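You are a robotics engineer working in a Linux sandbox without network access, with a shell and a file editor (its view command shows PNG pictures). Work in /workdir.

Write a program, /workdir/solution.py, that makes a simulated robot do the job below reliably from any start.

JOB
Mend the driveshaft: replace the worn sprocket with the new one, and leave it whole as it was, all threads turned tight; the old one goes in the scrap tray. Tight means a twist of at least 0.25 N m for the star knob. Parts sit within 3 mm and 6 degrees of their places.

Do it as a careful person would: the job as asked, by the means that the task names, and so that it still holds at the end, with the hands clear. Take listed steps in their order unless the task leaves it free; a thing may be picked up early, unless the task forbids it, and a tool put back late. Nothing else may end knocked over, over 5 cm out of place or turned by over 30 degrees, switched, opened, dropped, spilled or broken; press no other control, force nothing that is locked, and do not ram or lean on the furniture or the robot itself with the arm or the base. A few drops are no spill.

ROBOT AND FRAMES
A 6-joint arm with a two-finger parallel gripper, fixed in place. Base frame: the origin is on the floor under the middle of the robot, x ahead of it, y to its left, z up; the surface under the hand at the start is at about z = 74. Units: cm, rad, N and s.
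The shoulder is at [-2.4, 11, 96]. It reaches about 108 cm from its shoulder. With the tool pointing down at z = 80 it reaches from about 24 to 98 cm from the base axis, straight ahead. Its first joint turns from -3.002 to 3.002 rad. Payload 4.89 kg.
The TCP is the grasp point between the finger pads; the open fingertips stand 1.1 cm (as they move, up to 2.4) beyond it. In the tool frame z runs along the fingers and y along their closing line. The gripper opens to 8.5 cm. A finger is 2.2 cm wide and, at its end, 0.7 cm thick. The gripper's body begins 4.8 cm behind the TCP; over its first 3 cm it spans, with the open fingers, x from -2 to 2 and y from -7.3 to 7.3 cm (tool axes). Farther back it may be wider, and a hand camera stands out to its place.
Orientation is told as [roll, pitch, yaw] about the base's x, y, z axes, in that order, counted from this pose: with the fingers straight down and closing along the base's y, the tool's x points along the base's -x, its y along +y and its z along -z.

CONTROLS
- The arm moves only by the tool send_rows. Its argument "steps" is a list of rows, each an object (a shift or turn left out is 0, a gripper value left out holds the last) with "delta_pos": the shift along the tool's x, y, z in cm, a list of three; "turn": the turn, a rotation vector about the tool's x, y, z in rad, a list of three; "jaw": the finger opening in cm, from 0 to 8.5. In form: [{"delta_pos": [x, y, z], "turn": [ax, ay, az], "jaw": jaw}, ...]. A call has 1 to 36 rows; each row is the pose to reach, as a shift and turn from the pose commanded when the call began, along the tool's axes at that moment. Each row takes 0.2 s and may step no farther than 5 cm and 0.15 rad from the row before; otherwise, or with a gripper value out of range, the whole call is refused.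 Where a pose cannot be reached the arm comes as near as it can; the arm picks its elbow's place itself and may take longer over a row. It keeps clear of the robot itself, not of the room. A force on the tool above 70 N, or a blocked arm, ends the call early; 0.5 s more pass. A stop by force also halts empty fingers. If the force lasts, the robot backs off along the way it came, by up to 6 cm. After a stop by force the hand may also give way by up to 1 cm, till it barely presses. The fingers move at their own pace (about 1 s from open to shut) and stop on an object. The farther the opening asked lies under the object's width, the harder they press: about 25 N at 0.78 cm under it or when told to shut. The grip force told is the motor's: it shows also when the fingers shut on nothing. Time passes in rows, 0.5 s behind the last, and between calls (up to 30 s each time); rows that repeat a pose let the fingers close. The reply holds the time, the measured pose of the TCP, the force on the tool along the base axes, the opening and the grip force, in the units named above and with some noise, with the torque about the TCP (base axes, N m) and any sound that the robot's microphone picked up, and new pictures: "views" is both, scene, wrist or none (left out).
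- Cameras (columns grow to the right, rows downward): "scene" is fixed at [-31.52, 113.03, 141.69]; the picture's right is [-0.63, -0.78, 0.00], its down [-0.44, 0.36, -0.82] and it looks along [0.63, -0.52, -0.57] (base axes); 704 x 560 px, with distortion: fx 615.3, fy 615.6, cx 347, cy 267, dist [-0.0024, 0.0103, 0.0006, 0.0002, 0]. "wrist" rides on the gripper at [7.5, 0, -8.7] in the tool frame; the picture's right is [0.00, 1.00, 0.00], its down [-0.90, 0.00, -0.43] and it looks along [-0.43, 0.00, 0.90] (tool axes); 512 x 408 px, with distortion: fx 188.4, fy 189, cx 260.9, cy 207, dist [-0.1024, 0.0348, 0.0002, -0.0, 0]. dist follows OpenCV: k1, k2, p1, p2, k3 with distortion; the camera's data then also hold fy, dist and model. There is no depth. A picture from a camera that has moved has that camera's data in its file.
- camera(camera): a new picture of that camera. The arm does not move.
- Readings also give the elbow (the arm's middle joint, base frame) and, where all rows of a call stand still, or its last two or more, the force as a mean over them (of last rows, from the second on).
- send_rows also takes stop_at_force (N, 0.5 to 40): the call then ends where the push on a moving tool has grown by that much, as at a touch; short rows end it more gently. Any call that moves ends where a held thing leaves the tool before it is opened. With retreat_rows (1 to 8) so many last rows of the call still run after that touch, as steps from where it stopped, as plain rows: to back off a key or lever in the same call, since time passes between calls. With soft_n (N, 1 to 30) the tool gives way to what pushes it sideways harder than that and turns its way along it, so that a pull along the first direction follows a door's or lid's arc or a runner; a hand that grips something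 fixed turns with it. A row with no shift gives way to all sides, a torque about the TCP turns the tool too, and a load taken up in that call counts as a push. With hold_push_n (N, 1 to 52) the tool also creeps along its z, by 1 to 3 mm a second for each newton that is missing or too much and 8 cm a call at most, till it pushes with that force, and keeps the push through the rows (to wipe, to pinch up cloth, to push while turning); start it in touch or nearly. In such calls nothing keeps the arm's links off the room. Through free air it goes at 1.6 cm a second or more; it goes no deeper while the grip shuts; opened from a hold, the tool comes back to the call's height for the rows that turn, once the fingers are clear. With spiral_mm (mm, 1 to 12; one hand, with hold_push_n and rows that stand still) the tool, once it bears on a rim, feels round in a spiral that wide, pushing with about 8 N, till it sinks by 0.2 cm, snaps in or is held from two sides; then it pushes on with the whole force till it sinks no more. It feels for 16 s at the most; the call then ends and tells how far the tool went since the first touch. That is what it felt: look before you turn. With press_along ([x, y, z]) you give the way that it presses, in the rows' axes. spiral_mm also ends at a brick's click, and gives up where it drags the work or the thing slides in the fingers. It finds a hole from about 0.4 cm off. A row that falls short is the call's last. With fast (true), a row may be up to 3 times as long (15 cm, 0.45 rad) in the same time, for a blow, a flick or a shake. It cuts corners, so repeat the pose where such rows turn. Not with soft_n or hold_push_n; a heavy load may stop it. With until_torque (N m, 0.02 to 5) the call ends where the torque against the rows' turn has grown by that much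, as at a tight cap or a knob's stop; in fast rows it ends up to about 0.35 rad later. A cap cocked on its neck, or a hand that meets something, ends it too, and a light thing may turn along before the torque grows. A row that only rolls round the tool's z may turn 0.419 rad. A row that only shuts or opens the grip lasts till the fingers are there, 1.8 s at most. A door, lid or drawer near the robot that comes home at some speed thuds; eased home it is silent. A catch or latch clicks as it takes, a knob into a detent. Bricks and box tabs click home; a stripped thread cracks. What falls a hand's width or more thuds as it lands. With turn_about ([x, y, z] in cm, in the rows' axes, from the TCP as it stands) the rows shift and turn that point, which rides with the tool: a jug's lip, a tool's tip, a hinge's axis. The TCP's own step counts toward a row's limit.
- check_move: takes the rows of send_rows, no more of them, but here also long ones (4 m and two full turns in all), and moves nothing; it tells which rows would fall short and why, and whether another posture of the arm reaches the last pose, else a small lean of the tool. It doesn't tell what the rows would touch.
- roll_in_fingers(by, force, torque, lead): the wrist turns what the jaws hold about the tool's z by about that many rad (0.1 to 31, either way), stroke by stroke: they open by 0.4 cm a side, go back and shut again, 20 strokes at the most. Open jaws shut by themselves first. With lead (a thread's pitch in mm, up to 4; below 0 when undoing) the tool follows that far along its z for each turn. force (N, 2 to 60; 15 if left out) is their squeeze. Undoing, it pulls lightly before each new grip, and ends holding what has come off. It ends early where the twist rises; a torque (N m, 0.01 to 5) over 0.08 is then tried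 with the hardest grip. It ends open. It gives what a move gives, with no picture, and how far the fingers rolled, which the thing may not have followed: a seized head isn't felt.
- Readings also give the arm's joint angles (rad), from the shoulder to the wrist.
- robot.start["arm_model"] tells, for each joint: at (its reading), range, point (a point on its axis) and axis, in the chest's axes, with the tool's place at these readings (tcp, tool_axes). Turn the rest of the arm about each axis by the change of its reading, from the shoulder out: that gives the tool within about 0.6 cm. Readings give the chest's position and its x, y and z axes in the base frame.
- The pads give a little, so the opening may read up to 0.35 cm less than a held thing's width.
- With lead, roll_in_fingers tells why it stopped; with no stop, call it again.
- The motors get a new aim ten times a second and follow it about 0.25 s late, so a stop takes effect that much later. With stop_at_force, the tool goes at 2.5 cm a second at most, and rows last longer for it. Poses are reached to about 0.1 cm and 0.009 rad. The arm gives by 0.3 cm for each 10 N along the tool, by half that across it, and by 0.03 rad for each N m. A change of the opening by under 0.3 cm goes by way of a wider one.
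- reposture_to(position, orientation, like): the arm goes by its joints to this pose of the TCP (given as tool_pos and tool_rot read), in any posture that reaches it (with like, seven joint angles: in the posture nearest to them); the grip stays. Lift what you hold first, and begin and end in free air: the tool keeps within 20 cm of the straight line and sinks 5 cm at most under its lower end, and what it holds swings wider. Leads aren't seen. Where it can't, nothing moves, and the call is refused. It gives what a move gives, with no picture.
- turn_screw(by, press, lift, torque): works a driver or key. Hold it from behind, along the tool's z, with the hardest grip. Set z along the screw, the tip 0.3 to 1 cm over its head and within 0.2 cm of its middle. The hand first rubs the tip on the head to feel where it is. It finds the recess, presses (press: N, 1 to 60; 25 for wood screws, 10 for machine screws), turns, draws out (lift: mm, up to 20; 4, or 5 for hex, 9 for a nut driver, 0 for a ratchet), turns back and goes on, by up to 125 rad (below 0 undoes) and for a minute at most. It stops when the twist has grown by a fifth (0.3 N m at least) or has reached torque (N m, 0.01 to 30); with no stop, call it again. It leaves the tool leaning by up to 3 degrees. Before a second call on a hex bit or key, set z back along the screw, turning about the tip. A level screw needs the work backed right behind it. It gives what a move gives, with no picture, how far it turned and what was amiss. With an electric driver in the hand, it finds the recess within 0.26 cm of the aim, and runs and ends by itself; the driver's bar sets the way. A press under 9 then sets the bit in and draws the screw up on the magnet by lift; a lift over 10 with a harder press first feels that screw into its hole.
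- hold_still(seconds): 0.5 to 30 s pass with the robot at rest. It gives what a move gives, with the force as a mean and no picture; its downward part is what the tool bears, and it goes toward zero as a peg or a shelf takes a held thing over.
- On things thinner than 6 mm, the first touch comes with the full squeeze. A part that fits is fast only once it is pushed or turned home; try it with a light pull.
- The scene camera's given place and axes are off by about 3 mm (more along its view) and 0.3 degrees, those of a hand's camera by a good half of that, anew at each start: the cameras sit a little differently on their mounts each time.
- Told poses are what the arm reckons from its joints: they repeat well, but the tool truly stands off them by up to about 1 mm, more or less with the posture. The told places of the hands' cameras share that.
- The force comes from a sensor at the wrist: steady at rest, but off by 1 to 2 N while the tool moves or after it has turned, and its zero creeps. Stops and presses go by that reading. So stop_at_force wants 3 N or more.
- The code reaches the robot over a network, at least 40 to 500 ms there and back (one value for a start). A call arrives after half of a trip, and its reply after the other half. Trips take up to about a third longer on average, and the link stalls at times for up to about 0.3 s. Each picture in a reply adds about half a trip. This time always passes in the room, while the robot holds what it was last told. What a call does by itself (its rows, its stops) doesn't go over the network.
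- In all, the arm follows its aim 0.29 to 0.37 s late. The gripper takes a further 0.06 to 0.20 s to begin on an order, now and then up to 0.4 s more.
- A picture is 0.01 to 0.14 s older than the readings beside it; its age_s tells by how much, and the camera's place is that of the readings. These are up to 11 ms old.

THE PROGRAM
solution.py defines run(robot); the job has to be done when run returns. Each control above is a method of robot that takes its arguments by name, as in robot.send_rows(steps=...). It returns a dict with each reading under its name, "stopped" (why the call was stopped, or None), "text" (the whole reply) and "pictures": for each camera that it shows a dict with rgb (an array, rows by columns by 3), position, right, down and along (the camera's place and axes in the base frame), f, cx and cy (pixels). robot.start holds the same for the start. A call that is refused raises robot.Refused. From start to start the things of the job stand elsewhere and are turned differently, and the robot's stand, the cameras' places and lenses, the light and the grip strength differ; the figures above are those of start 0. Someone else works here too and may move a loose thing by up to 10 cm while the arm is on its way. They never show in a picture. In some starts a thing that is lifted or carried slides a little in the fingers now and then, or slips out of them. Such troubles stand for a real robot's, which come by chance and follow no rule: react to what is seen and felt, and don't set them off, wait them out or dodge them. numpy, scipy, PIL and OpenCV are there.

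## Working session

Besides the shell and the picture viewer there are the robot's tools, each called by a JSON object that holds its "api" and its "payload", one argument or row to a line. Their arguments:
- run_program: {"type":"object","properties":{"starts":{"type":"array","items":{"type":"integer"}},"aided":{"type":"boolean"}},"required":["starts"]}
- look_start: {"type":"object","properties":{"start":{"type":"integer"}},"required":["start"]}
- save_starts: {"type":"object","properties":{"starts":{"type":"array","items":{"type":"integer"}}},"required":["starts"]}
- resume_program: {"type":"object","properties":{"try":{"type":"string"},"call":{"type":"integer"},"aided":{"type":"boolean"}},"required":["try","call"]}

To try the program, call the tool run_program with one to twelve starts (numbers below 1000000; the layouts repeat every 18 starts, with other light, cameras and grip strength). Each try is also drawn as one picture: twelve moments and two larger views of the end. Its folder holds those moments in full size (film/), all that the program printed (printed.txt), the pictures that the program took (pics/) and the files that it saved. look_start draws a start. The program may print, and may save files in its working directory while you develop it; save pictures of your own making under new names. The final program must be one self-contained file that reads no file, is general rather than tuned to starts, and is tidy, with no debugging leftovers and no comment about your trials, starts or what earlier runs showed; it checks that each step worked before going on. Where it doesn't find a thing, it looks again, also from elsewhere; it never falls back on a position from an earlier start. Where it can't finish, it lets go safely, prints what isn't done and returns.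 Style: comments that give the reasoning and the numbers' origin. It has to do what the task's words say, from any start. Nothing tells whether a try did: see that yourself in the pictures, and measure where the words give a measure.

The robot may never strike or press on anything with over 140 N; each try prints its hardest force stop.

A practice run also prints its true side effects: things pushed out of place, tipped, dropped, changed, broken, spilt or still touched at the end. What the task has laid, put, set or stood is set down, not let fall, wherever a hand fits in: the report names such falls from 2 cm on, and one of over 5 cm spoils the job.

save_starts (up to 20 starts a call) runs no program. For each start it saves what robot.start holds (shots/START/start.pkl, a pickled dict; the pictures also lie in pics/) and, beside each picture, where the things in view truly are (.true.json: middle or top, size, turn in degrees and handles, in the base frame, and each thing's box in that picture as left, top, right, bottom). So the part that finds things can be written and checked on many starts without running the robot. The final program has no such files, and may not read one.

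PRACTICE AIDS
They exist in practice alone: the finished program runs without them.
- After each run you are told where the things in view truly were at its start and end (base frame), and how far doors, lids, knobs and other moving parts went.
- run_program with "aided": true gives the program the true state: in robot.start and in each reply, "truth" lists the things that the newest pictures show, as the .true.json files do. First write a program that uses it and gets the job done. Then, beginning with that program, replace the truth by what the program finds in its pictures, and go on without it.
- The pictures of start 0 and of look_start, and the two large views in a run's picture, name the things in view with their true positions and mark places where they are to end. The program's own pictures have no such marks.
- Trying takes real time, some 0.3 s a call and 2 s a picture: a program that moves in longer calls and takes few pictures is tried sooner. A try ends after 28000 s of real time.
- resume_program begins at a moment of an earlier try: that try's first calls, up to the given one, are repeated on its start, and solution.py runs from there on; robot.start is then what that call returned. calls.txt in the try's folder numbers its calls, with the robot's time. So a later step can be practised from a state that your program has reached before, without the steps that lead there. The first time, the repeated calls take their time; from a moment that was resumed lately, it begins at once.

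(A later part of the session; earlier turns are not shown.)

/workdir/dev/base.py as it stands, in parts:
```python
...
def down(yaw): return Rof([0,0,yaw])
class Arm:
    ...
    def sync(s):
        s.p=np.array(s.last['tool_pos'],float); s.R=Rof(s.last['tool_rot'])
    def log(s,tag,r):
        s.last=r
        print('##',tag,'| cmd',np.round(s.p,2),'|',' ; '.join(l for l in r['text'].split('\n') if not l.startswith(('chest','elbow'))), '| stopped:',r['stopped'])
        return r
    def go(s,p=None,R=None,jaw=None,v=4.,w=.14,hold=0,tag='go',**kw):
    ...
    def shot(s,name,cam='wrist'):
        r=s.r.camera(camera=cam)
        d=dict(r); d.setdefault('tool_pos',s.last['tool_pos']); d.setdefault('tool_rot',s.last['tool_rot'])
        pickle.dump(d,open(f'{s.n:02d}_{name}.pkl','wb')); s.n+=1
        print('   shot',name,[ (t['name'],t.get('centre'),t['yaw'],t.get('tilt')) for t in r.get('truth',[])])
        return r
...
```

{"api": "run_program", "payload": {
  "starts": [0],
  "aided": true
}}

```text
start 0: the program ran to its end; ended at 225 s after 32 calls; force stops 0; side effects: none; picture: runs/002_start0/film.png
truly, at the start (base frame, cm): new sprocket middle [36.5, 43.2, 76.2], turned 131.0 degrees; spacer collar middle [39.2, 60.5, 84.9], turned -45.0 degrees; star knob middle [39.2, 60.5, 87.3], turned -45.0 degrees; worn sprocket middle [39.2, 60.5, 81.7], turned -45.0 degrees; scrap tray top [18.4, 86.3, 74.4], turned -45.0 degrees
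truly, at the end (base frame, cm): new sprocket middle [27.7, 41.4, 76.2], turned 132.0 degrees; spacer collar middle [39.2, 60.5, 84.9], turned -45.0 degrees; star knob middle [39.2, 60.5, 88.3], turned 107.0 degrees; worn sprocket middle [39.2, 60.5, 81.7], turned -45.0 degrees; scrap tray top [18.4, 86.3, 74.4], turned -45.0 degrees; leaflet middle [58.2, 83.9, 87.3], turned -60.0 degrees; scrap tray middle [18.4, 86.3, 75.5], turned -45.0 degrees
', [27.7, 41.4, 76.2], 132.0, 0), ('spacer collar', [39.2, 60.5, 84.9], -45.0, 0), ('star knob', [39.2, 60.5, 87.3], -45.0, 0), ('worn sprocket', [39.2, 60.5, 81.7], -45.0, 0), ('scrap tray', None, -45.0, None), ('leaflet', [58.2, 83.9, 87.3], -60.0, 0), ('scrap tray', [18.4, 86.3, 75.5], -45.0, 0)]
## roll | cmd [39.2 60.5 89.2] | t: 87.3 ; tool_pos: [39.22, 60.48, 89.61] ; tool_rot: [0.0, 0.002, -2.936] ; contact_force: [1.6, 2.0, -1.6] ; mean force: [1.66, 1.96, -1.59] ; ft_torque: [-0.25, 0.25, 0.07] ; width: 7.39 ; grasp_force: 0.1 ; joint angles: [0.873, 0.567, 0.0, 1.48, 2.049, 1.571, -2.475] ; fingers rolled: -12.008 ; strokes: 5 | stopped: None
   shot rolled [('new sprocket', [27.7, 41.4, 76.2], 132.0, 0), ('spacer collar', [39.2, 60.5, 84.9], -45.0, 0), ('star knob', [39.2, 60.5, 87.7], -78.0, 0), ('worn sprocket', [39.2, 60.5, 81.7], -45.0, 0), ('scrap tray', None, -45.0, None), ('leaflet', [58.2, 83.9, 87.3], -60.0, 0), ('scrap tray', [18.4, 86.3, 75.5], -45.0, 0)]
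## roll | cmd [39.22 60.48 89.61] | t: 153.0 ; tool_pos: [39.24, 60.45, 90.08] ; tool_rot: [-0.014, -0.003, 2.777] ; contact_force: [1.1, 1.3, -1.1] ; mean force: [0.9, 1.68, -1.46] ; ft_torque: [-0.17, 0.19, 0.08] ; width: 7.39 ; grasp_force: 0.0 ; joint angles: [0.869, 0.557, 0.0, 1.487, 2.056, 1.562, -1.908] ; fingers rolled: -12.008 ; strokes: 5 | stopped: None
   shot rolled [('new sprocket', [27.7, 41.4, 76.2], 132.0, 0), ('spacer collar', [39.2, 60.5, 84.9], -45.0, 0), ('star knob', [39.2, 60.5, 88.0], -111.0, 0), ('worn sprocket', [39.2, 60.5, 81.7], -45.0, 0), ('scrap tray', None, -45.0, None), ('leaflet', [58.2, 83.9, 87.3], -60.0, 0), ('scrap tray', [18.4, 86.3, 75.5], -45.0, 0)]
## roll | cmd [39.24 60.45 90.08] | t: 224.9 ; tool_pos: [39.24, 60.46, 90.53] ; tool_rot: [0.0, -0.018, 1.225] ; contact_force: [-0.5, 0.1, -0.7] ; mean force: [-0.2, 0.2, -0.68] ; ft_torque: [-0.01, -0.05, 0.02] ; width: 7.37 ; grasp_force: 0.0 ; joint angles: [0.871, 0.55, 0.0, 1.487, 2.054, 1.564, -0.354] ; fingers rolled: -10.507 ; strokes: 6 ; stopped: the twist at the wrist rose to the torque asked for | stopped: the twist at the wrist rose to the torque asked for
   shot rolled [('new sprocket', [27.7, 41.4, 76.2], 132.0, 0), ('spacer collar', [39.2, 60.5, 84.9], -45.0, 0), ('star knob', [39.2, 60.5, 88.3], 107.0, 0), ('worn sprocket', [39.2, 60.5, 81.7], -45.0, 0), ('scrap tray', None, -45.0, None), ('leaflet', [58.2, 83.9, 87.3], -60.0, 0), ('scrap tray', [18.4, 86.3, 75.5], -45.0, 0)]
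```

```bash
cd /workdir/runs/002_start0; ls . pics; cat calls.txt; cut -c1-420 printed.txt
```

```text
.:
00_new90.pkl
01_new82.pkl
02_k100.pkl
03_k92.pkl
04_k92p.pkl
05_k92m.pkl
06_side92.pkl
07_side85.pkl
08_sc.pkl
09_k89.pkl
10_kgrip.pkl
11_rolled.pkl
12_rolled.pkl
13_rolled.pkl
calls.txt
film
film.png
pics
printed.txt
solution.py

pics:
000_scene.json
000_scene.png
000_wrist.json
000_wrist.png
002_wrist.json
002_wrist.png
004_wrist.json
004_wrist.png
008_wrist.json
008_wrist.png
010_wrist.json
010_wrist.png
012_wrist.json
012_wrist.png
016_wrist.json
016_wrist.png
020_wrist.json
020_wrist.png
022_wrist.json
022_wrist.png
023_scene.json
023_scene.png
028_wrist.json
028_wrist.png
030_wrist.json
030_wrist.png
033_wrist.json
033_wrist.png
036_wrist.json
036_wrist.png
039_wrist.json
039_wrist.png
1 2.0 s send_rows
2 2.0 s camera
3 3.2 s send_rows
4 3.2 s camera
5 5.0 s send_rows
6 6.6 s send_rows
7 6.7 s camera
8 7.8 s send_rows
9 7.9 s camera
10 11.0 s send_rows
11 11.1 s camera
12 14.2 s send_rows
13 17.3 s send_rows
14 17.3 s camera
15 20.4 s send_rows
16 21.7 s send_rows
17 21.8 s camera
18 23.5 s send_rows
19 23.6 s camera
20 23.7 s camera
21 25.5 s send_rows
22 26.8 s send_rows
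23 29.0 s send_rows
24 29.0 s camera
25 31.6 s send_rows
26 31.6 s camera
27 87.3 s roll_in_fingers
28 87.3 s camera
29 153.0 s roll_in_fingers
30 153.0 s camera
31 224.9 s roll_in_fingers
32 224.9 s camera
[{'name': 'new sprocket', 'centre': [36.5, 43.2, 76.2], 'size': [12.2, 12.2, 4.4], 'yaw': 131.0, 'tilt': 0, 'foot_top_z': [74.0, 78.4]}, {'name': 'spacer collar', 'centre': [39.2, 60.5, 84.9], 'size': [4.3, 4.3, 2.0], 'yaw': -45.0, 'tilt': 0, 'foot_top_z': [83.9, 85.9]}, {'name': 'star knob', 'centre': [39.2, 60.5, 87.3], 'size': [5.0, 4.5, 2.9], 'yaw': -45.0, 'tilt': 0, 'foot_top_z': [85.9, 88.8]}, {'name': 'worn sp
['Refused', 'start']
## go | cmd [36.5 43.2 90. ] | t: 2.0 ; tool_pos: [36.49, 43.19, 90.01] ; tool_rot: [0.0, 0.004, 0.782] ; contact_force: [0.7, 1.5, 0.2] ; ft_torque: [-0.2, 0.1, 0.08] ; width: 8.52 ; grasp_force: 0.0 ; joint angles: [0.7, 0.227, 0.0, 1.976, 2.199, 1.571, -0.082] ; joints allow a turn about the tool's z of: [3.142, -2.967] | stopped: None
   shot new90 [('new sprocket', [36.5, 43.2, 76.2], 131.0, 0), ('spacer collar', [39.2, 60.5, 84.9], -45.0, 0), ('star knob', [39.2, 60.5, 87.3], -45.0, 0), ('worn sprocket', [39.2, 60.5, 81.7], -45.0, 0), ('scrap tray', None, -45.0, None)]
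taken dict_keys(['stopped', 'text', 'taken', 'truth', 'pictures'])
## go | cmd [36.5 43.2 82. ] | t: 3.2 ; tool_pos: [36.49, 43.13, 81.95] ; tool_rot: [0.002, 0.002, 0.78] ; contact_force: [0.3, 1.6, 0.0] ; ft_torque: [-0.21, 0.05, 0.08] ; width: 8.52 ; grasp_force: 0.1 ; joint angles: [0.7, 0.368, 0.0, 2.053, 2.419, 1.569, -0.082] ; joints allow a turn about the tool's z of: [3.142, -2.967] | stopped: None
   shot new82 [('new sprocket', [32.3, 42.4, 76.2], 131.0, 0), ('spacer collar', [39.2, 60.5, 84.9], -45.0, 0), ('star knob', [39.2, 60.5, 87.3], -45.0, 0), ('worn sprocket', [39.2, 60.5, 81.7], -45.0, 0), ('scrap tray', None, -45.0, None)]
## go | cmd [ 36.5  43.2 100. ] | t: 5.0 ; tool_pos: [36.44, 43.15, 100.07] ; tool_rot: [0.002, -0.002, 0.78] ; contact_force: [1.0, 0.8, -1.3] ; ft_torque: [-0.12, 0.15, 0.05] ; width: 8.52 ; grasp_force: 0.1 ; joint angles: [0.7, 0.105, 0.0, 1.833, 1.937, 1.569, -0.082] ; joints allow a turn about the tool's z of: [3.142, -2.967] | stopped: None
## go | cmd [ 39.2  60.5 100. ] | t: 6.6 ; tool_pos: [39.16, 60.49, 99.98] ; tool_rot: [0.0, 0.004, 0.781] ; contact_force: [1.0, 1.1, -0.4] ; ft_torque: [-0.14, 0.13, 0.06] ; width: 8.52 ; grasp_force: 0.1 ; joint angles: [0.874, 0.482, 0.0, 1.332, 1.812, 1.571, 0.094] ; joints allow a turn about the tool's z of: [2.967, -3.142] | stopped: None
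   shot k100 [('new sprocket', [27.7, 41.4, 76.2], 132.0, 0), ('spacer collar', [39.2, 60.5, 84.9], -45.0, 0), ('star knob', [39.2, 60.5, 87.3], -45.0, 0), ('worn sprocket', [39.2, 60.5, 81.7], -45.0, 0), ('scrap tray', None, -45.0, None), ('leaflet', [58.2, 83.9, 87.3], -60.0, 0), ('scrap tray', [18.4, 86.3, 75.5], -45.0, 0)]
## go | cmd [39.2 60.5 92. ] | t: 7.8 ; tool_pos: [39.18, 60.48, 92.03] ; tool_rot: [0.002, 0.002, 0.781] ; contact_force: [0.9, 0.9, -0.2] ; ft_torque: [-0.13, 0.13, 0.08] ; width: 8.52 ; grasp_force: 0.1 ; joint angles: [0.873, 0.543, 0.0, 1.452, 1.995, 1.569, 0.093] ; joints allow a turn about the tool's z of: [2.967, -3.142] | stopped: None
   shot k92 [('new sprocket', [27.7, 41.4, 76.2], 132.0, 0), ('spacer collar', [39.2, 60.5, 84.9], -45.0, 0), ('star knob', [39.2, 60.5, 87.3], -45.0, 0), ('worn sprocket', [39.2, 60.5, 81.7], -45.0, 0), ('scrap tray', None, -45.0, None), ('leaflet', [58.2, 83.9, 87.3], -60.0, 0), ('scrap tray', [18.4, 86.3, 75.5], -45.0, 0)]
## go | cmd [39.2 60.5 92. ] | t: 11.0 ; tool_pos: [39.19, 60.48, 92.07] ; tool_rot: [0.002, -0.002, 2.355] ; contact_force: [1.7, 1.7, -1.2] ; ft_torque: [-0.22, 0.26, 0.14] ; width: 8.52 ; grasp_force: 0.0 ; joint angles: [0.873, 0.545, 0.0, 1.45, 1.991, 1.569, -1.482] ; joints allow a turn about the tool's z of: [4.538, -1.571] | stopped: None
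   shot k92p [('new sprocket', [27.7, 41.4, 76.2], 132.0, 0), ('spacer collar', [39.2, 60.5, 84.9], -45.0, 0), ('star knob', [39.2, 60.5, 87.3], -45.0, 0), ('worn sprocket', [39.2, 60.5, 81.7], -45.0, 0), ('scrap tray', None, -45.0, None), ('leaflet', [58.2, 83.9, 87.3], -60.0, 0), ('scrap tray', [18.4, 86.3, 75.5], -45.0, 0)]
## go | cmd [39.2 60.5 92. ] | t: 14.2 ; tool_pos: [39.21, 60.51, 91.98] ; tool_rot: [0.002, -0.002, 0.782] ; contact_force: [0.9, 1.4, -0.4] ; ft_torque: [-0.2, 0.15, 0.08] ; width: 8.52 ; grasp_force: 0.1 ; joint angles: [0.873, 0.543, 0.0, 1.454, 1.998, 1.569, 0.093] ; joints allow a turn about the tool's z of: [2.967, -3.142] | stopped: None
## go | cmd [39.2 60.5 92. ] | t: 17.3 ; tool_pos: [39.21, 60.51, 92.03] ; tool_rot: [0.0, -0.002, -0.789] ; contact_force: [-1.0, -0.2, 0.3] ; ft_torque: [0.01, -0.15, -0.04] ; width: 8.52 ; grasp_force: 0.1 ; joint angles: [0.874, 0.545, 0.0, 1.45, 1.995, 1.573, 1.663] ; joints allow a turn about the tool's z of: [1.396, -4.712] | stopped: None
   shot k92m [('new sprocket', [27.7, 41.4, 76.2], 132.0, 0), ('spacer collar', [39.2, 60.5, 84.9], -45.0, 0), ('star knob', [39.2, 60.5, 87.3], -45.0, 0), ('worn sprocket', [39.2, 60.5, 81.7], -45.0, 0), ('scrap tray', None, -45.0, None), ('leaflet', [58.2, 83.9, 87.3], -60.0, 0), ('scrap tray', [18.4, 86.3, 75.5], -45.0, 0)]
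## go | cmd [39.2 60.5 92. ] | t: 20.4 ; tool_pos: [39.21, 60.51, 92.03] ; tool_rot: [0.002, -0.003, 0.789] ; contact_force: [0.7, 1.1, -0.6] ; ft_torque: [-0.16, 0.11, 0.07] ; width: 8.52 ; grasp_force: 0.1 ; joint angles: [0.873, 0.543, 0.0, 1.454, 2.0, 1.569, 0.084] ; joints allow a turn about the tool's z of: [2.967, -3.142] | stopped: None
## go | cmd [33.54 54.84 92.  ] | t: 21.7 ; tool_pos: [33.53, 54.85, 92.02] ; tool_rot: [0.001, -0.006, 0.786] ; contact_force: [0.7, 0.9, -0.1] ; ft_torque: [-0.11, 0.11, 0.08] ; width: 8.52 ; grasp_force: 0.1 ; joint angles: [0.885, 0.377, 0.0, 1.71, 2.093, 1.569, 0.099] ; joints allow a turn about the tool's z of: [2.967, -3.142] | stopped: None
   shot side92 [('new sprocket', [27.7, 41.4, 76.2], 132.0, 0), ('spacer collar', [39.2, 60.5, 84.9], -45.0, 0), ('star knob', [39.2, 60.5, 87.3], -45.0, 0), ('worn sprocket', [39.2, 60.5, 81.7], -45.0, 0), ('scrap tray', None, -45.0, None), ('leaflet', [58.2, 83.9, 87.3], -60.0, 0), ('scrap tray', [18.4, 86.3, 75.5], -45.0, 0)]
## go | cmd [32.13 53.43 85.  ] | t: 23.5 ; tool_pos: [32.11, 53.44, 85.08] ; tool_rot: [0.0, -0.6, 0.787] ; contact_force: [-0.2, 1.3, 1.7] ; ft_torque: [-0.28, 0.07, -0.07] ; width: 8.52 ; grasp_force: 0.1 ; joint angles: [0.92, 0.45, 0.0, 2.215, 3.262, 1.646, 0.11] ; joints allow a turn about the tool's z of: [2.793, -3.142] | stopped: None
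   shot side85 [('new sprocket', [27.7, 41.4, 76.2], 132.0, 0), ('spacer collar', [39.2, 60.5, 84.9], -45.0, 0), ('star knob', [39.2, 60.5, 87.3], -45.0, 0), ('worn sprocket', [39.2, 60.5, 81.7], -45.0, 0), ('scrap tray', None, -45.0, None), ('scrap tray', [18.4, 86.3, 75.5], -45.0, 0), ('leaflet', [58.2, 83.9, 87.3], -60.0, 0)]
   shot sc [('new sprocket', [27.7, 41.4, 76.2], 132.0, 0), ('spacer collar', [39.2, 60.5, 84.9], -45.0, 0), ('star knob', [39.2, 60.5, 87.3], -45.0, 0), ('worn sprocket', [39.2, 60.5, 81.7], -45.0, 0), ('scrap tray', None, -45.0, None), ('scrap tray', [18.4, 86.3, 75.5], -45.0, 0), ('leaflet', [58.2, 83.9, 87.3], -60.0, 0)]
## go | cmd [33.54 54.84 93.  ] | t: 25.5 ; tool_pos: [33.54, 54.8, 92.98] ; tool_rot: [0.002, 0.002, 0.787] ; contact_force: [0.6, 0.2, -1.1] ; ft_torque: [-0.03, 0.09, 0.05] ; width: 8.52 ; grasp_force: 0.1 ; joint angles: [0.885, 0.368, 0.0, 1.693, 2.058, 1.569, 0.098] ; joints allow a turn about the tool's z of: [2.967, -3.142] | stopped: None
## go | cmd [39.2 60.5 93. ] | t: 26.8 ; tool_pos: [39.21, 60.46, 93.0] ; tool_rot: [0.0, 0.005, 0.787] ; contact_force: [0.9, 0.4, -0.5] ; ft_torque: [-0.07, 0.12, 0.06] ; width: 8.52 ; grasp_force: 0.1 ; joint angles: [0.873, 0.536, 0.0, 1.436, 1.967, 1.569, 0.086] ; joints allow a turn about the tool's z of: [2.967, -3.142] | stopped: None
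## go | cmd [39.2 60.5 89.2] | t: 29.0 ; tool_pos: [39.21, 60.46, 89.23] ; tool_rot: [0.002, 0.002, 0.787] ; contact_force: [-0.1, -0.1, 0.4] ; ft_torque: [0.02, 0.0, 0.02] ; width: 8.52 ; grasp_force: 0.1 ; joint angles: [0.873, 0.572, 0.0, 1.484, 2.054, 1.569, 0.086] ; joints allow a turn about the tool's z of: [2.967, -3.142] | stopped: None
   shot k89 [('new sprocket', [27.7, 41.4, 76.2], 132.0, 0), ('spacer collar', [39.2, 60.5, 84.9], -45.0, 0), ('star knob', [39.2, 60.5, 87.3], -45.0, 0), ('worn sprocket', [39.2, 60.5, 81.7], -45.0, 0), ('scrap tray', None, -45.0, None), ('leaflet', [58.2, 83.9, 87.3], -60.0, 0), ('scrap tray', [18.4, 86.3, 75.5], -45.0, 0)]
## go | cmd [39.2 60.5 89.2] | t: 31.6 ; tool_pos: [39.22, 60.44, 89.25] ; tool_rot: [0.0, 0.002, 0.787] ; contact_force: [-0.4, 0.0, 0.0] ; mean force: [0.21, -0.18, 0.53] ; ft_torque: [0.29, 0.19, 0.0] ; width: 4.99 ; grasp_force: 20.6 ; joint angles: [0.873, 0.572, 0.0, 1.484, 2.054, 1.571, 0.086] ; joints allow a turn about the tool's z of: [2.967, -3.142] | stopped: None
   shot kgrip [('new sprocket', [27.7, 41.4, 76.2], 132.0, 0), ('spacer collar', [39.2, 60.5, 84.9], -45.0, 0), ('star knob', [39.2, 60.5, 87.3], -45.0, 0), ('worn sprocket', [39.2, 60.5, 81.7], -45.0, 0), ('scrap tray', None, -45.0, None), ('leaflet', [58.2, 83.9, 87.3], -60.0, 0), ('scrap tray', [18.4, 86.3, 75.5], -45.0, 0)]
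## roll | cmd [39.2 60.5 89.2] | t: 87.3 ; tool_pos: [39.22, 60.48, 89.61] ; tool_rot: [0.0, 0.002, -2.936] ; contact_force: [1.6, 2.0, -1.6] ; mean force: [1.66, 1.96, -1.59] ; ft_torque: [-0.25, 0.25, 0.07] ; width: 7.39 ; grasp_force: 0.1 ; joint angles: [0.873, 0.567, 0.0, 1.48, 2.049, 1.571, -2.475] ; fingers rolled: -12.008 ; strokes: 5 | stopped: None
   shot rolled [('new sprocket', [27.7, 41.4, 76.2], 132.0, 0), ('spacer collar', [39.2, 60.5, 84.9], -45.0, 0), ('star knob', [39.2, 60.5, 87.7], -78.0, 0), ('worn sprocket', [39.2, 60.5, 81.7], -45.0, 0), ('scrap tray', None, -45.0, None), ('leaflet', [58.2, 83.9, 87.3], -60.0, 0), ('scrap tray', [18.4, 86.3, 75.5], -45.0, 0)]
## roll | cmd [39.22 60.48 89.61] | t: 153.0 ; tool_pos: [39.24, 60.45, 90.08] ; tool_rot: [-0.014, -0.003, 2.777] ; contact_force: [1.1, 1.3, -1.1] ; mean force: [0.9, 1.68, -1.46] ; ft_torque: [-0.17, 0.19, 0.08] ; width: 7.39 ; grasp_force: 0.0 ; joint angles: [0.869, 0.557, 0.0, 1.487, 2.056, 1.562, -1.908] ; fingers rolled: -12.008 ; strokes: 5 | stopped: None
   shot rolled [('new sprocket', [27.7, 41.4, 76.2], 132.0, 0), ('spacer collar', [39.2, 60.5, 84.9], -45.0, 0), ('star knob', [39.2, 60.5, 88.0], -111.0, 0), ('worn sprocket', [39.2, 60.5, 81.7], -45.0, 0), ('scrap tray', None, -45.0, None), ('leaflet', [58.2, 83.9, 87.3], -60.0, 0), ('scrap tray', [18.4, 86.3, 75.5], -45.0, 0)]
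## roll | cmd [39.24 60.45 90.08] | t: 224.9 ; tool_pos: [39.24, 60.46, 90.53] ; tool_rot: [0.0, -0.018, 1.225] ; contact_force: [-0.5, 0.1, -0.7] ; mean force: [-0.2, 0.2, -0.68] ; ft_torque: [-0.01, -0.05, 0.02] ; width: 7.37 ; grasp_force: 0.0 ; joint angles: [0.871, 0.55, 0.0, 1.487, 2.054, 1.564, -0.354] ; fingers rolled: -10.507 ; strokes: 6 ; stopped: the twist at the wrist rose to the torque asked for | stopp
   shot rolled [('new sprocket', [27.7, 41.4, 76.2], 132.0, 0), ('spacer collar', [39.2, 60.5, 84.9], -45.0, 0), ('star knob', [39.2, 60.5, 88.3], 107.0, 0), ('worn sprocket', [39.2, 60.5, 81.7], -45.0, 0), ('scrap tray', None, -45.0, None), ('leaflet', [58.2, 83.9, 87.3], -60.0, 0), ('scrap tray', [18.4, 86.3, 75.5], -45.0, 0)]
```

View /workdir/runs/002_start0/film.png

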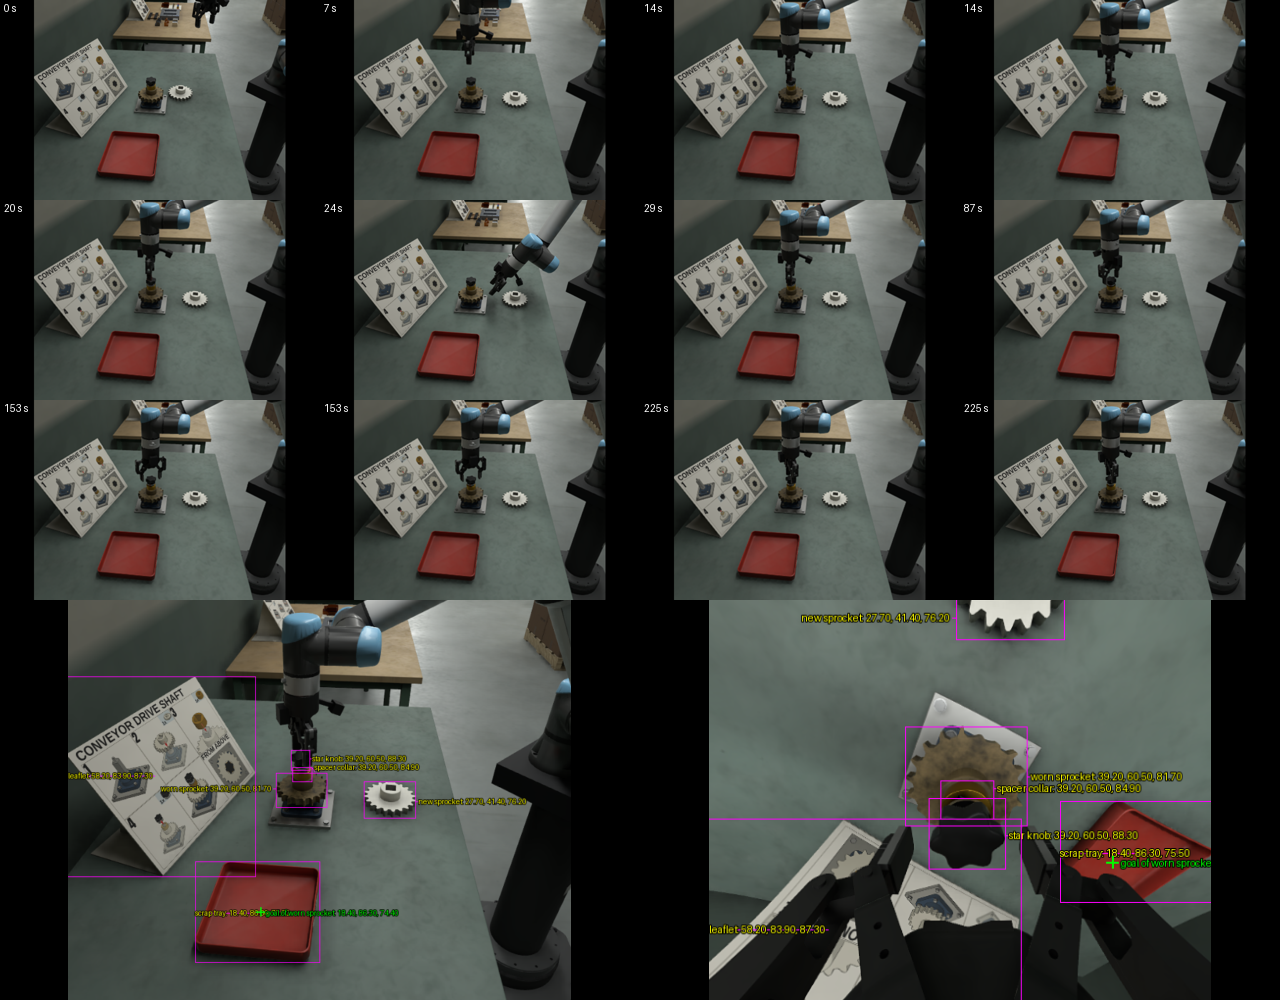

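```bash
cd /workdir; cat > dev/mont.py <<'EOF'
import sys,pickle,numpy as np,cv2
# usage: mont.py out cols scale x0,y0,x1,y1|- files...
out,cols,sc,box=sys.argv[1],int(sys.argv[2]),float(sys.argv[3]),sys.argv[4]
ims=[]
for f in sys.argv[5:]:
    if f.endswith('.pkl'):
        d=pickle.load(open(f,'rb')); im=list(d['pictures'].values())[0]['rgb'][:,:,::-1].copy()
    else: im=cv2.imread(f)
    if box!='-':
        x0,y0,x1,y1=map(int,box.split(',')); im=im[y0:y1,x0:x1]
    im=cv2.resize(im,None,fx=sc,fy=sc,interpolation=cv2.INTER_CUBIC if sc>1 else cv2.INTER_AREA)
    if ims: im=cv2.resize(im,ims[0].shape[1::-1])
    cv2.putText(im,'/'.join(f.split('/')[-3:]).replace('pics/','').replace('runs/','')[-34:],(3,14),0,.5,(0,255,255),1)
    ims.append(im)
while len(ims)%cols: ims.append(ims[0]*0)
cv2.imwrite(out,np.vstack([np.hstack(ims[i:i+cols]) for i in range(0,len(ims),cols)]))
EOF
cd runs/002_start0; python3 ../../dev/mont.py /tmp/a.png 3 2.6 140,60,380,300 00* 01* 02* 03* 04* 06* 07* 10* 13*
```

```text
(no output)
```

View /tmp/a.png

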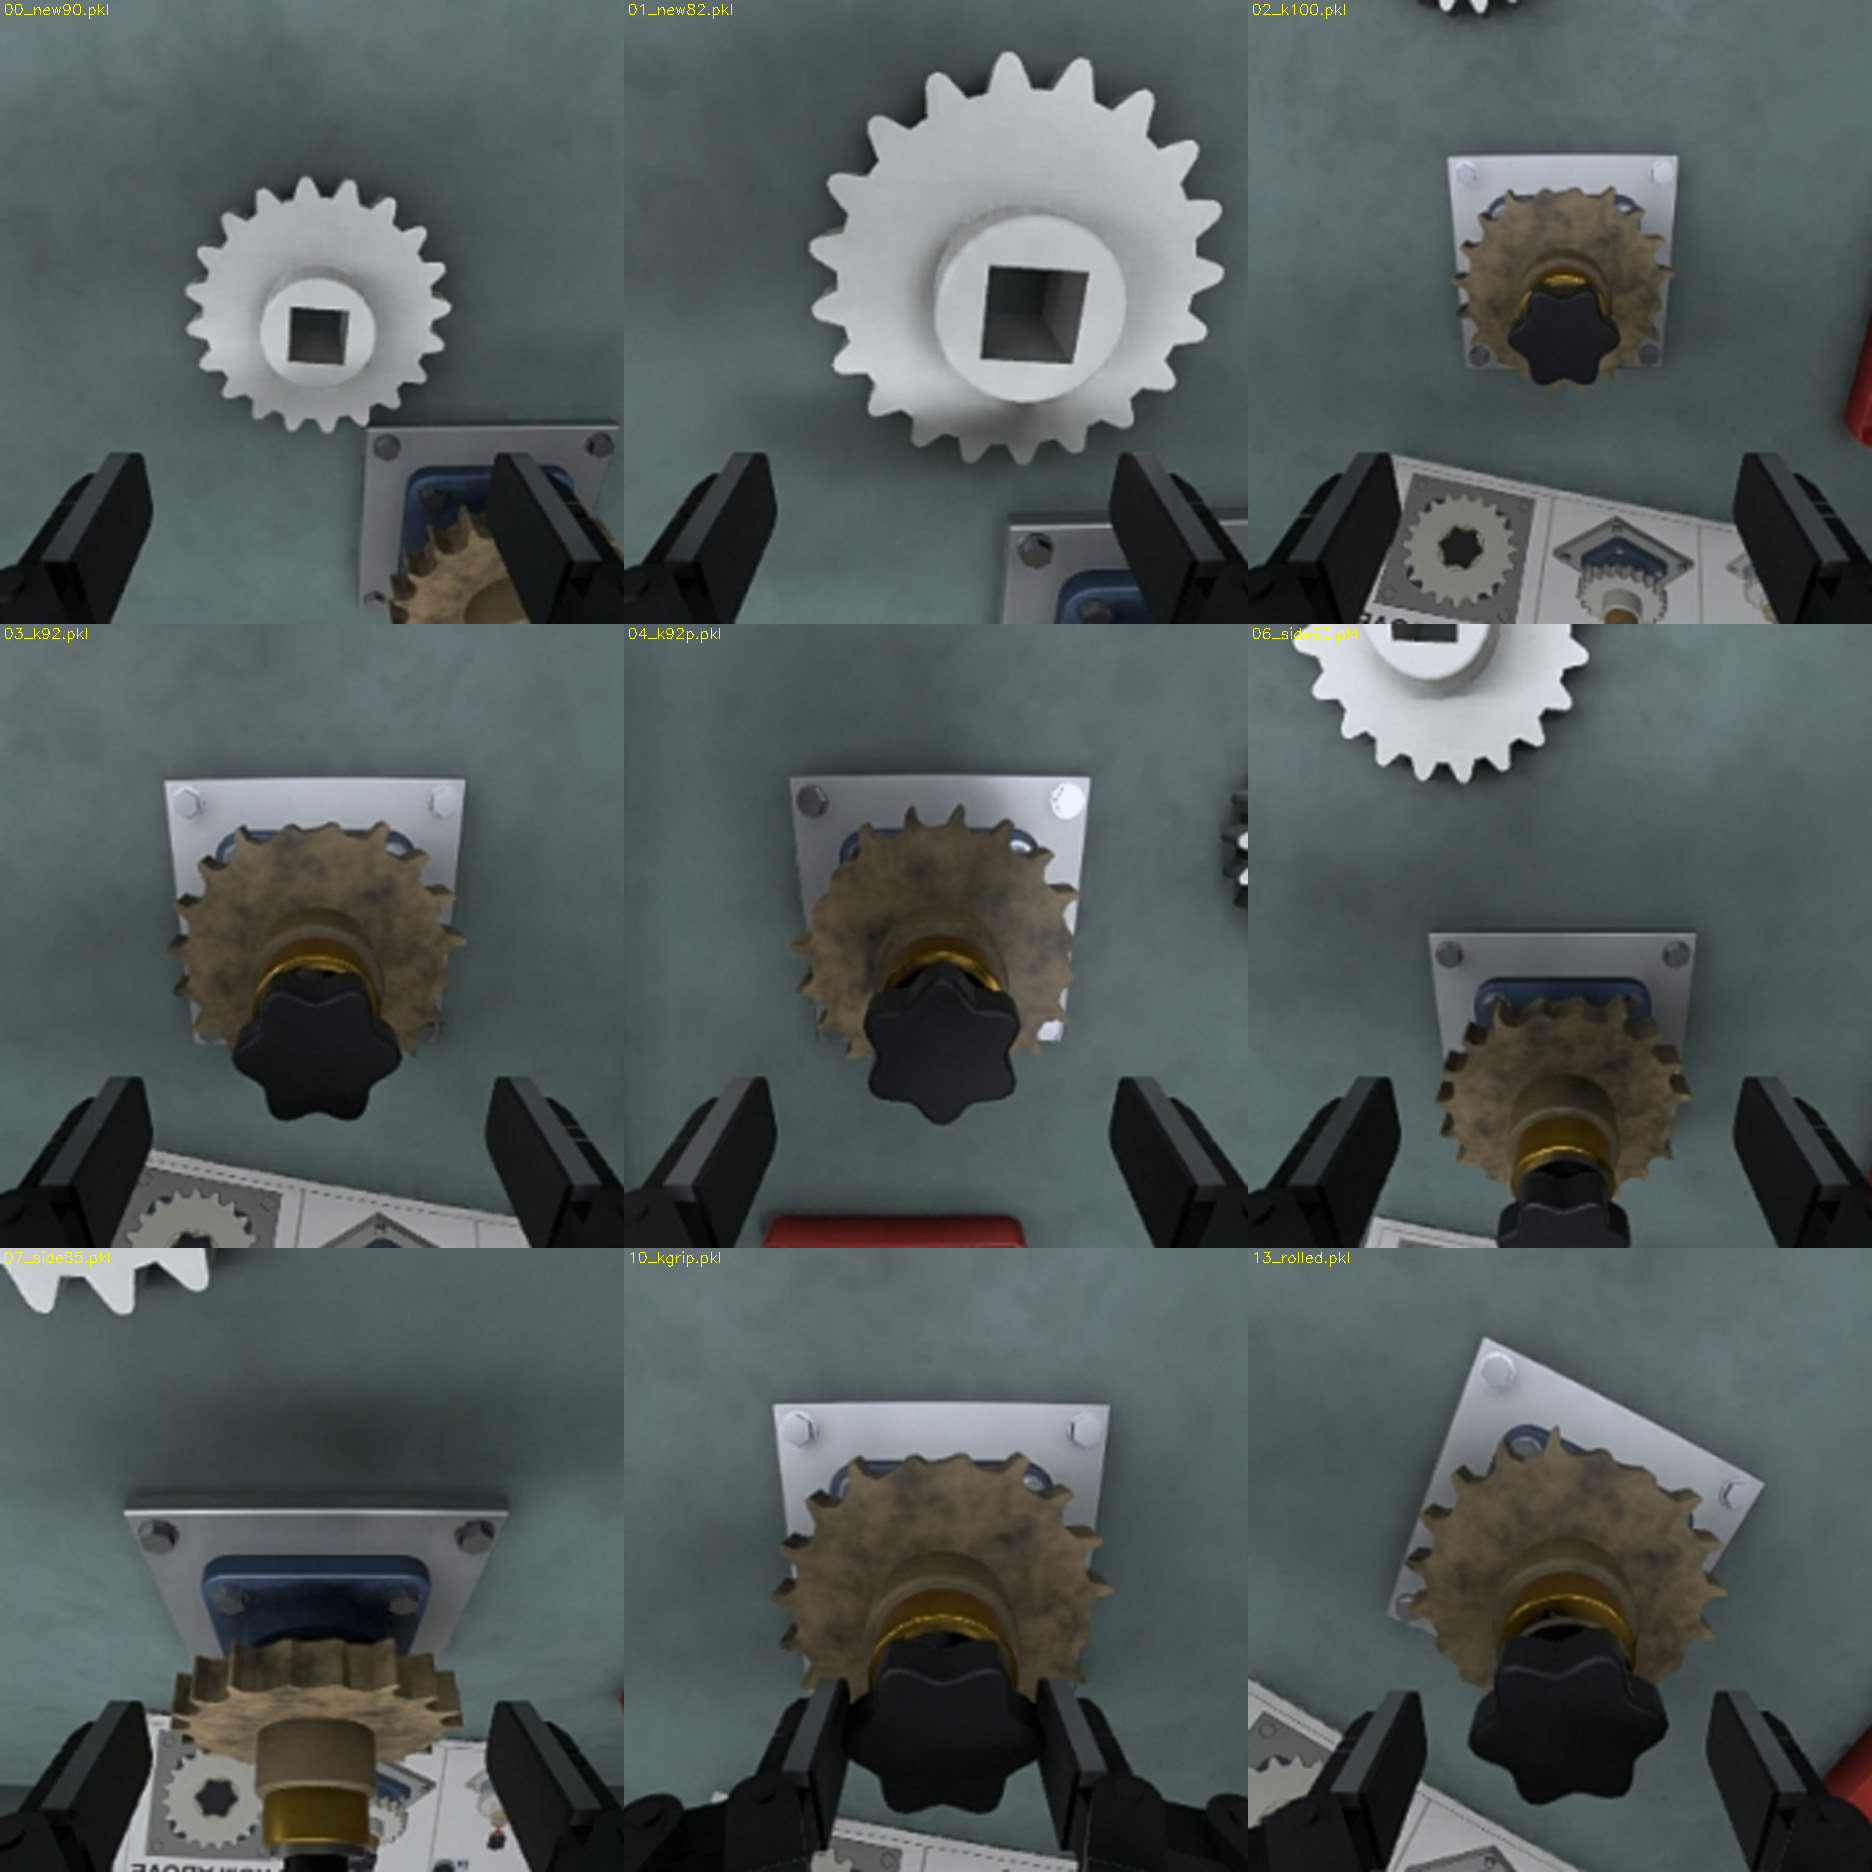

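```bash
cd /workdir; cat > dev/e2.py <<'EOF'
def twist(a,ang,dz,jaw=None,**kw):
    n=int(np.ceil(abs(ang)/.149))
    rows=[dict(delta_pos=[0,0,-dz*i/n],turn=[0,0,-ang*i/n]) for i in range(1,n+1)]
    if jaw is not None:
        for q in rows:q['jaw']=jaw
    r=a.r.send_rows(steps=rows,**kw); a.p=a.p+[0,0,dz]; a.R=Rot.from_rotvec([0,0,ang]).as_matrix()@a.R
    a.log('twist',r)
    if r['stopped']: a.sync()
    return r
def run(robot):
    a=Arm(robot); Y=np.pi/4
    a.p=np.array([39.2,60.5,89.2]); a.R=down(Y)
    c=np.array([39.24,60.46,88.6])
    a.go(c)
    S=np.radians(300)
    twist(a,-S/2,0)
    for i in range(9):
        a.go(jaw=3.5,hold=3,tag='grip')
        twist(a,S,.175*300/360)
        a.go(hold=3,tag='rest')
        p=a.p.copy()
        r=a.go(p+[0,0,.3],hold=4,tag='pull'); a.shot('pull')
        if r['mean force'][2]>-4: break
        a.go(p)
        a.go(jaw=6.5,hold=1)
        twist(a,-S,0)
    a.go(a.p+[0,0,3],v=.5,stop_at_force=10); a.shot('lifted')
    twist(a,-S/2,0); a.shot('lifted'); a.shot('sc','scene')
EOF
sed -i "s/('chest','elbow')/('chest','elbow','joint')/; s/for t in r.get('truth',\[\])\]/for t in r.get('truth',[]) if t['name'] not in ('scrap tray','leaflet')]/" dev/base.py
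cat dev/base.py dev/e2.py > solution.py
```

```text
(no output)
```

{"api": "resume_program", "payload": {
  "try": "002_start0",
  "call": 23,
  "aided": true
}}

```text
start 0: the program ran to its end; ended at 196 s after 60 calls; force stops 0; side effects: drive knob is still touched; picture: runs/003_start0/film.png
truly, at the start (base frame, cm): new sprocket middle [36.5, 43.2, 76.2], turned 131.0 degrees; spacer collar middle [39.2, 60.5, 84.9], turned -45.0 degrees; star knob middle [39.2, 60.5, 87.3], turned -45.0 degrees; worn sprocket middle [39.2, 60.5, 81.7], turned -45.0 degrees; scrap tray top [18.4, 86.3, 74.4], turned -45.0 degrees
truly, at the end (base frame, cm): new sprocket middle [27.7, 41.4, 76.2], turned 132.0 degrees; spacer collar middle [39.2, 60.5, 84.9], turned -45.0 degrees; star knob middle [39.3, 60.5, 91.6], turned 105.0 degrees; worn sprocket middle [39.2, 60.5, 81.7], turned -45.0 degrees; scrap tray top [18.4, 86.3, 74.4], turned -45.0 degrees; leaflet middle [58.2, 83.9, 87.3], turned -60.0 degrees; scrap tray middle [18.4, 86.3, 75.5], turned -45.0 degrees
 | t: 175.7 ; tool_pos: [39.3, 60.47, 89.53] ; tool_rot: [-0.005, 0.002, -1.834] ; contact_force: [-2.8, -2.6, 1.0] ; ft_torque: [0.35, -0.42, -0.17] ; width: 6.55 ; grasp_force: 0.1 | stopped: None
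## grip | cmd [39.24 60.46 89.47] | t: 178.2 ; tool_pos: [39.26, 60.49, 89.56] ; tool_rot: [0.002, -0.002, -1.834] ; contact_force: [-3.2, -2.2, 4.2] ; mean force: [-3.26, -2.08, 2.96] ; ft_torque: [0.28, -0.39, -0.17] ; width: 4.44 ; grasp_force: 24.4 | stopped: None
## twist | cmd [39.24 60.46 89.62] | t: 186.1 ; tool_pos: [39.27, 60.47, 89.63] ; tool_rot: [0.002, 0.0, -2.88] ; contact_force: [0.3, 1.8, -1.3] ; ft_torque: [-0.22, 0.09, 0.07] ; width: 4.44 ; grasp_force: 24.6 | stopped: None
## rest | cmd [39.24 60.46 89.62] | t: 187.6 ; tool_pos: [39.27, 60.47, 89.63] ; tool_rot: [0.002, 0.0, -2.88] ; contact_force: [0.3, 1.4, -0.9] ; mean force: [0.26, 1.62, -1.02] ; ft_torque: [-0.2, 0.09, 0.08] ; width: 4.44 ; grasp_force: 24.3 | stopped: None
## pull | cmd [39.24 60.46 89.92] | t: 189.3 ; tool_pos: [39.25, 60.48, 89.91] ; tool_rot: [0.002, 0.0, -2.88] ; contact_force: [0.2, 1.4, -1.8] ; mean force: [0.68, 1.39, -1.7] ; ft_torque: [-0.18, 0.07, 0.06] ; width: 4.44 ; grasp_force: 24.5 | stopped: None
   shot pull [('new sprocket', [27.7, 41.4, 76.2], 132.0, 0), ('spacer collar', [39.2, 60.5, 84.9], -45.0, 0), ('star knob', [39.3, 60.5, 88.6], -105.0, 0), ('worn sprocket', [39.2, 60.5, 81.7], -45.0, 0)]
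## go | cmd [39.24 60.46 92.92] | t: 191.3 ; tool_pos: [39.24, 60.46, 92.91] ; tool_rot: [0.002, 0.0, -2.88] ; contact_force: [0.1, 0.5, -1.0] ; ft_torque: [-0.08, 0.03, 0.0] ; width: 4.44 ; grasp_force: 24.7 | stopped: None
   shot lifted [('new sprocket', [27.7, 41.4, 76.2], 132.0, 0), ('spacer collar', [39.2, 60.5, 84.9], -45.0, 0), ('star knob', [39.3, 60.5, 91.6], -105.0, 0), ('worn sprocket', [39.2, 60.5, 81.7], -45.0, 0)]
## twist | cmd [39.24 60.46 92.92] | t: 195.7 ; tool_pos: [39.25, 60.46, 92.93] ; tool_rot: [0.0, -0.001, 0.787] ; contact_force: [-1.5, -1.1, 0.2] ; ft_torque: [0.14, -0.24, -0.07] ; width: 4.44 ; grasp_force: 24.6 | stopped: None
   shot lifted [('new sprocket', [27.7, 41.4, 76.2], 132.0, 0), ('spacer collar', [39.2, 60.5, 84.9], -45.0, 0), ('star knob', [39.3, 60.5, 91.6], 105.0, 0), ('worn sprocket', [39.2, 60.5, 81.7], -45.0, 0)]
   shot sc [('new sprocket', [27.7, 41.4, 76.2], 132.0, 0), ('spacer collar', [39.2, 60.5, 84.9], -45.0, 0), ('star knob', [39.3, 60.5, 91.6], 105.0, 0), ('worn sprocket', [39.2, 60.5, 81.7], -45.0, 0)]
```

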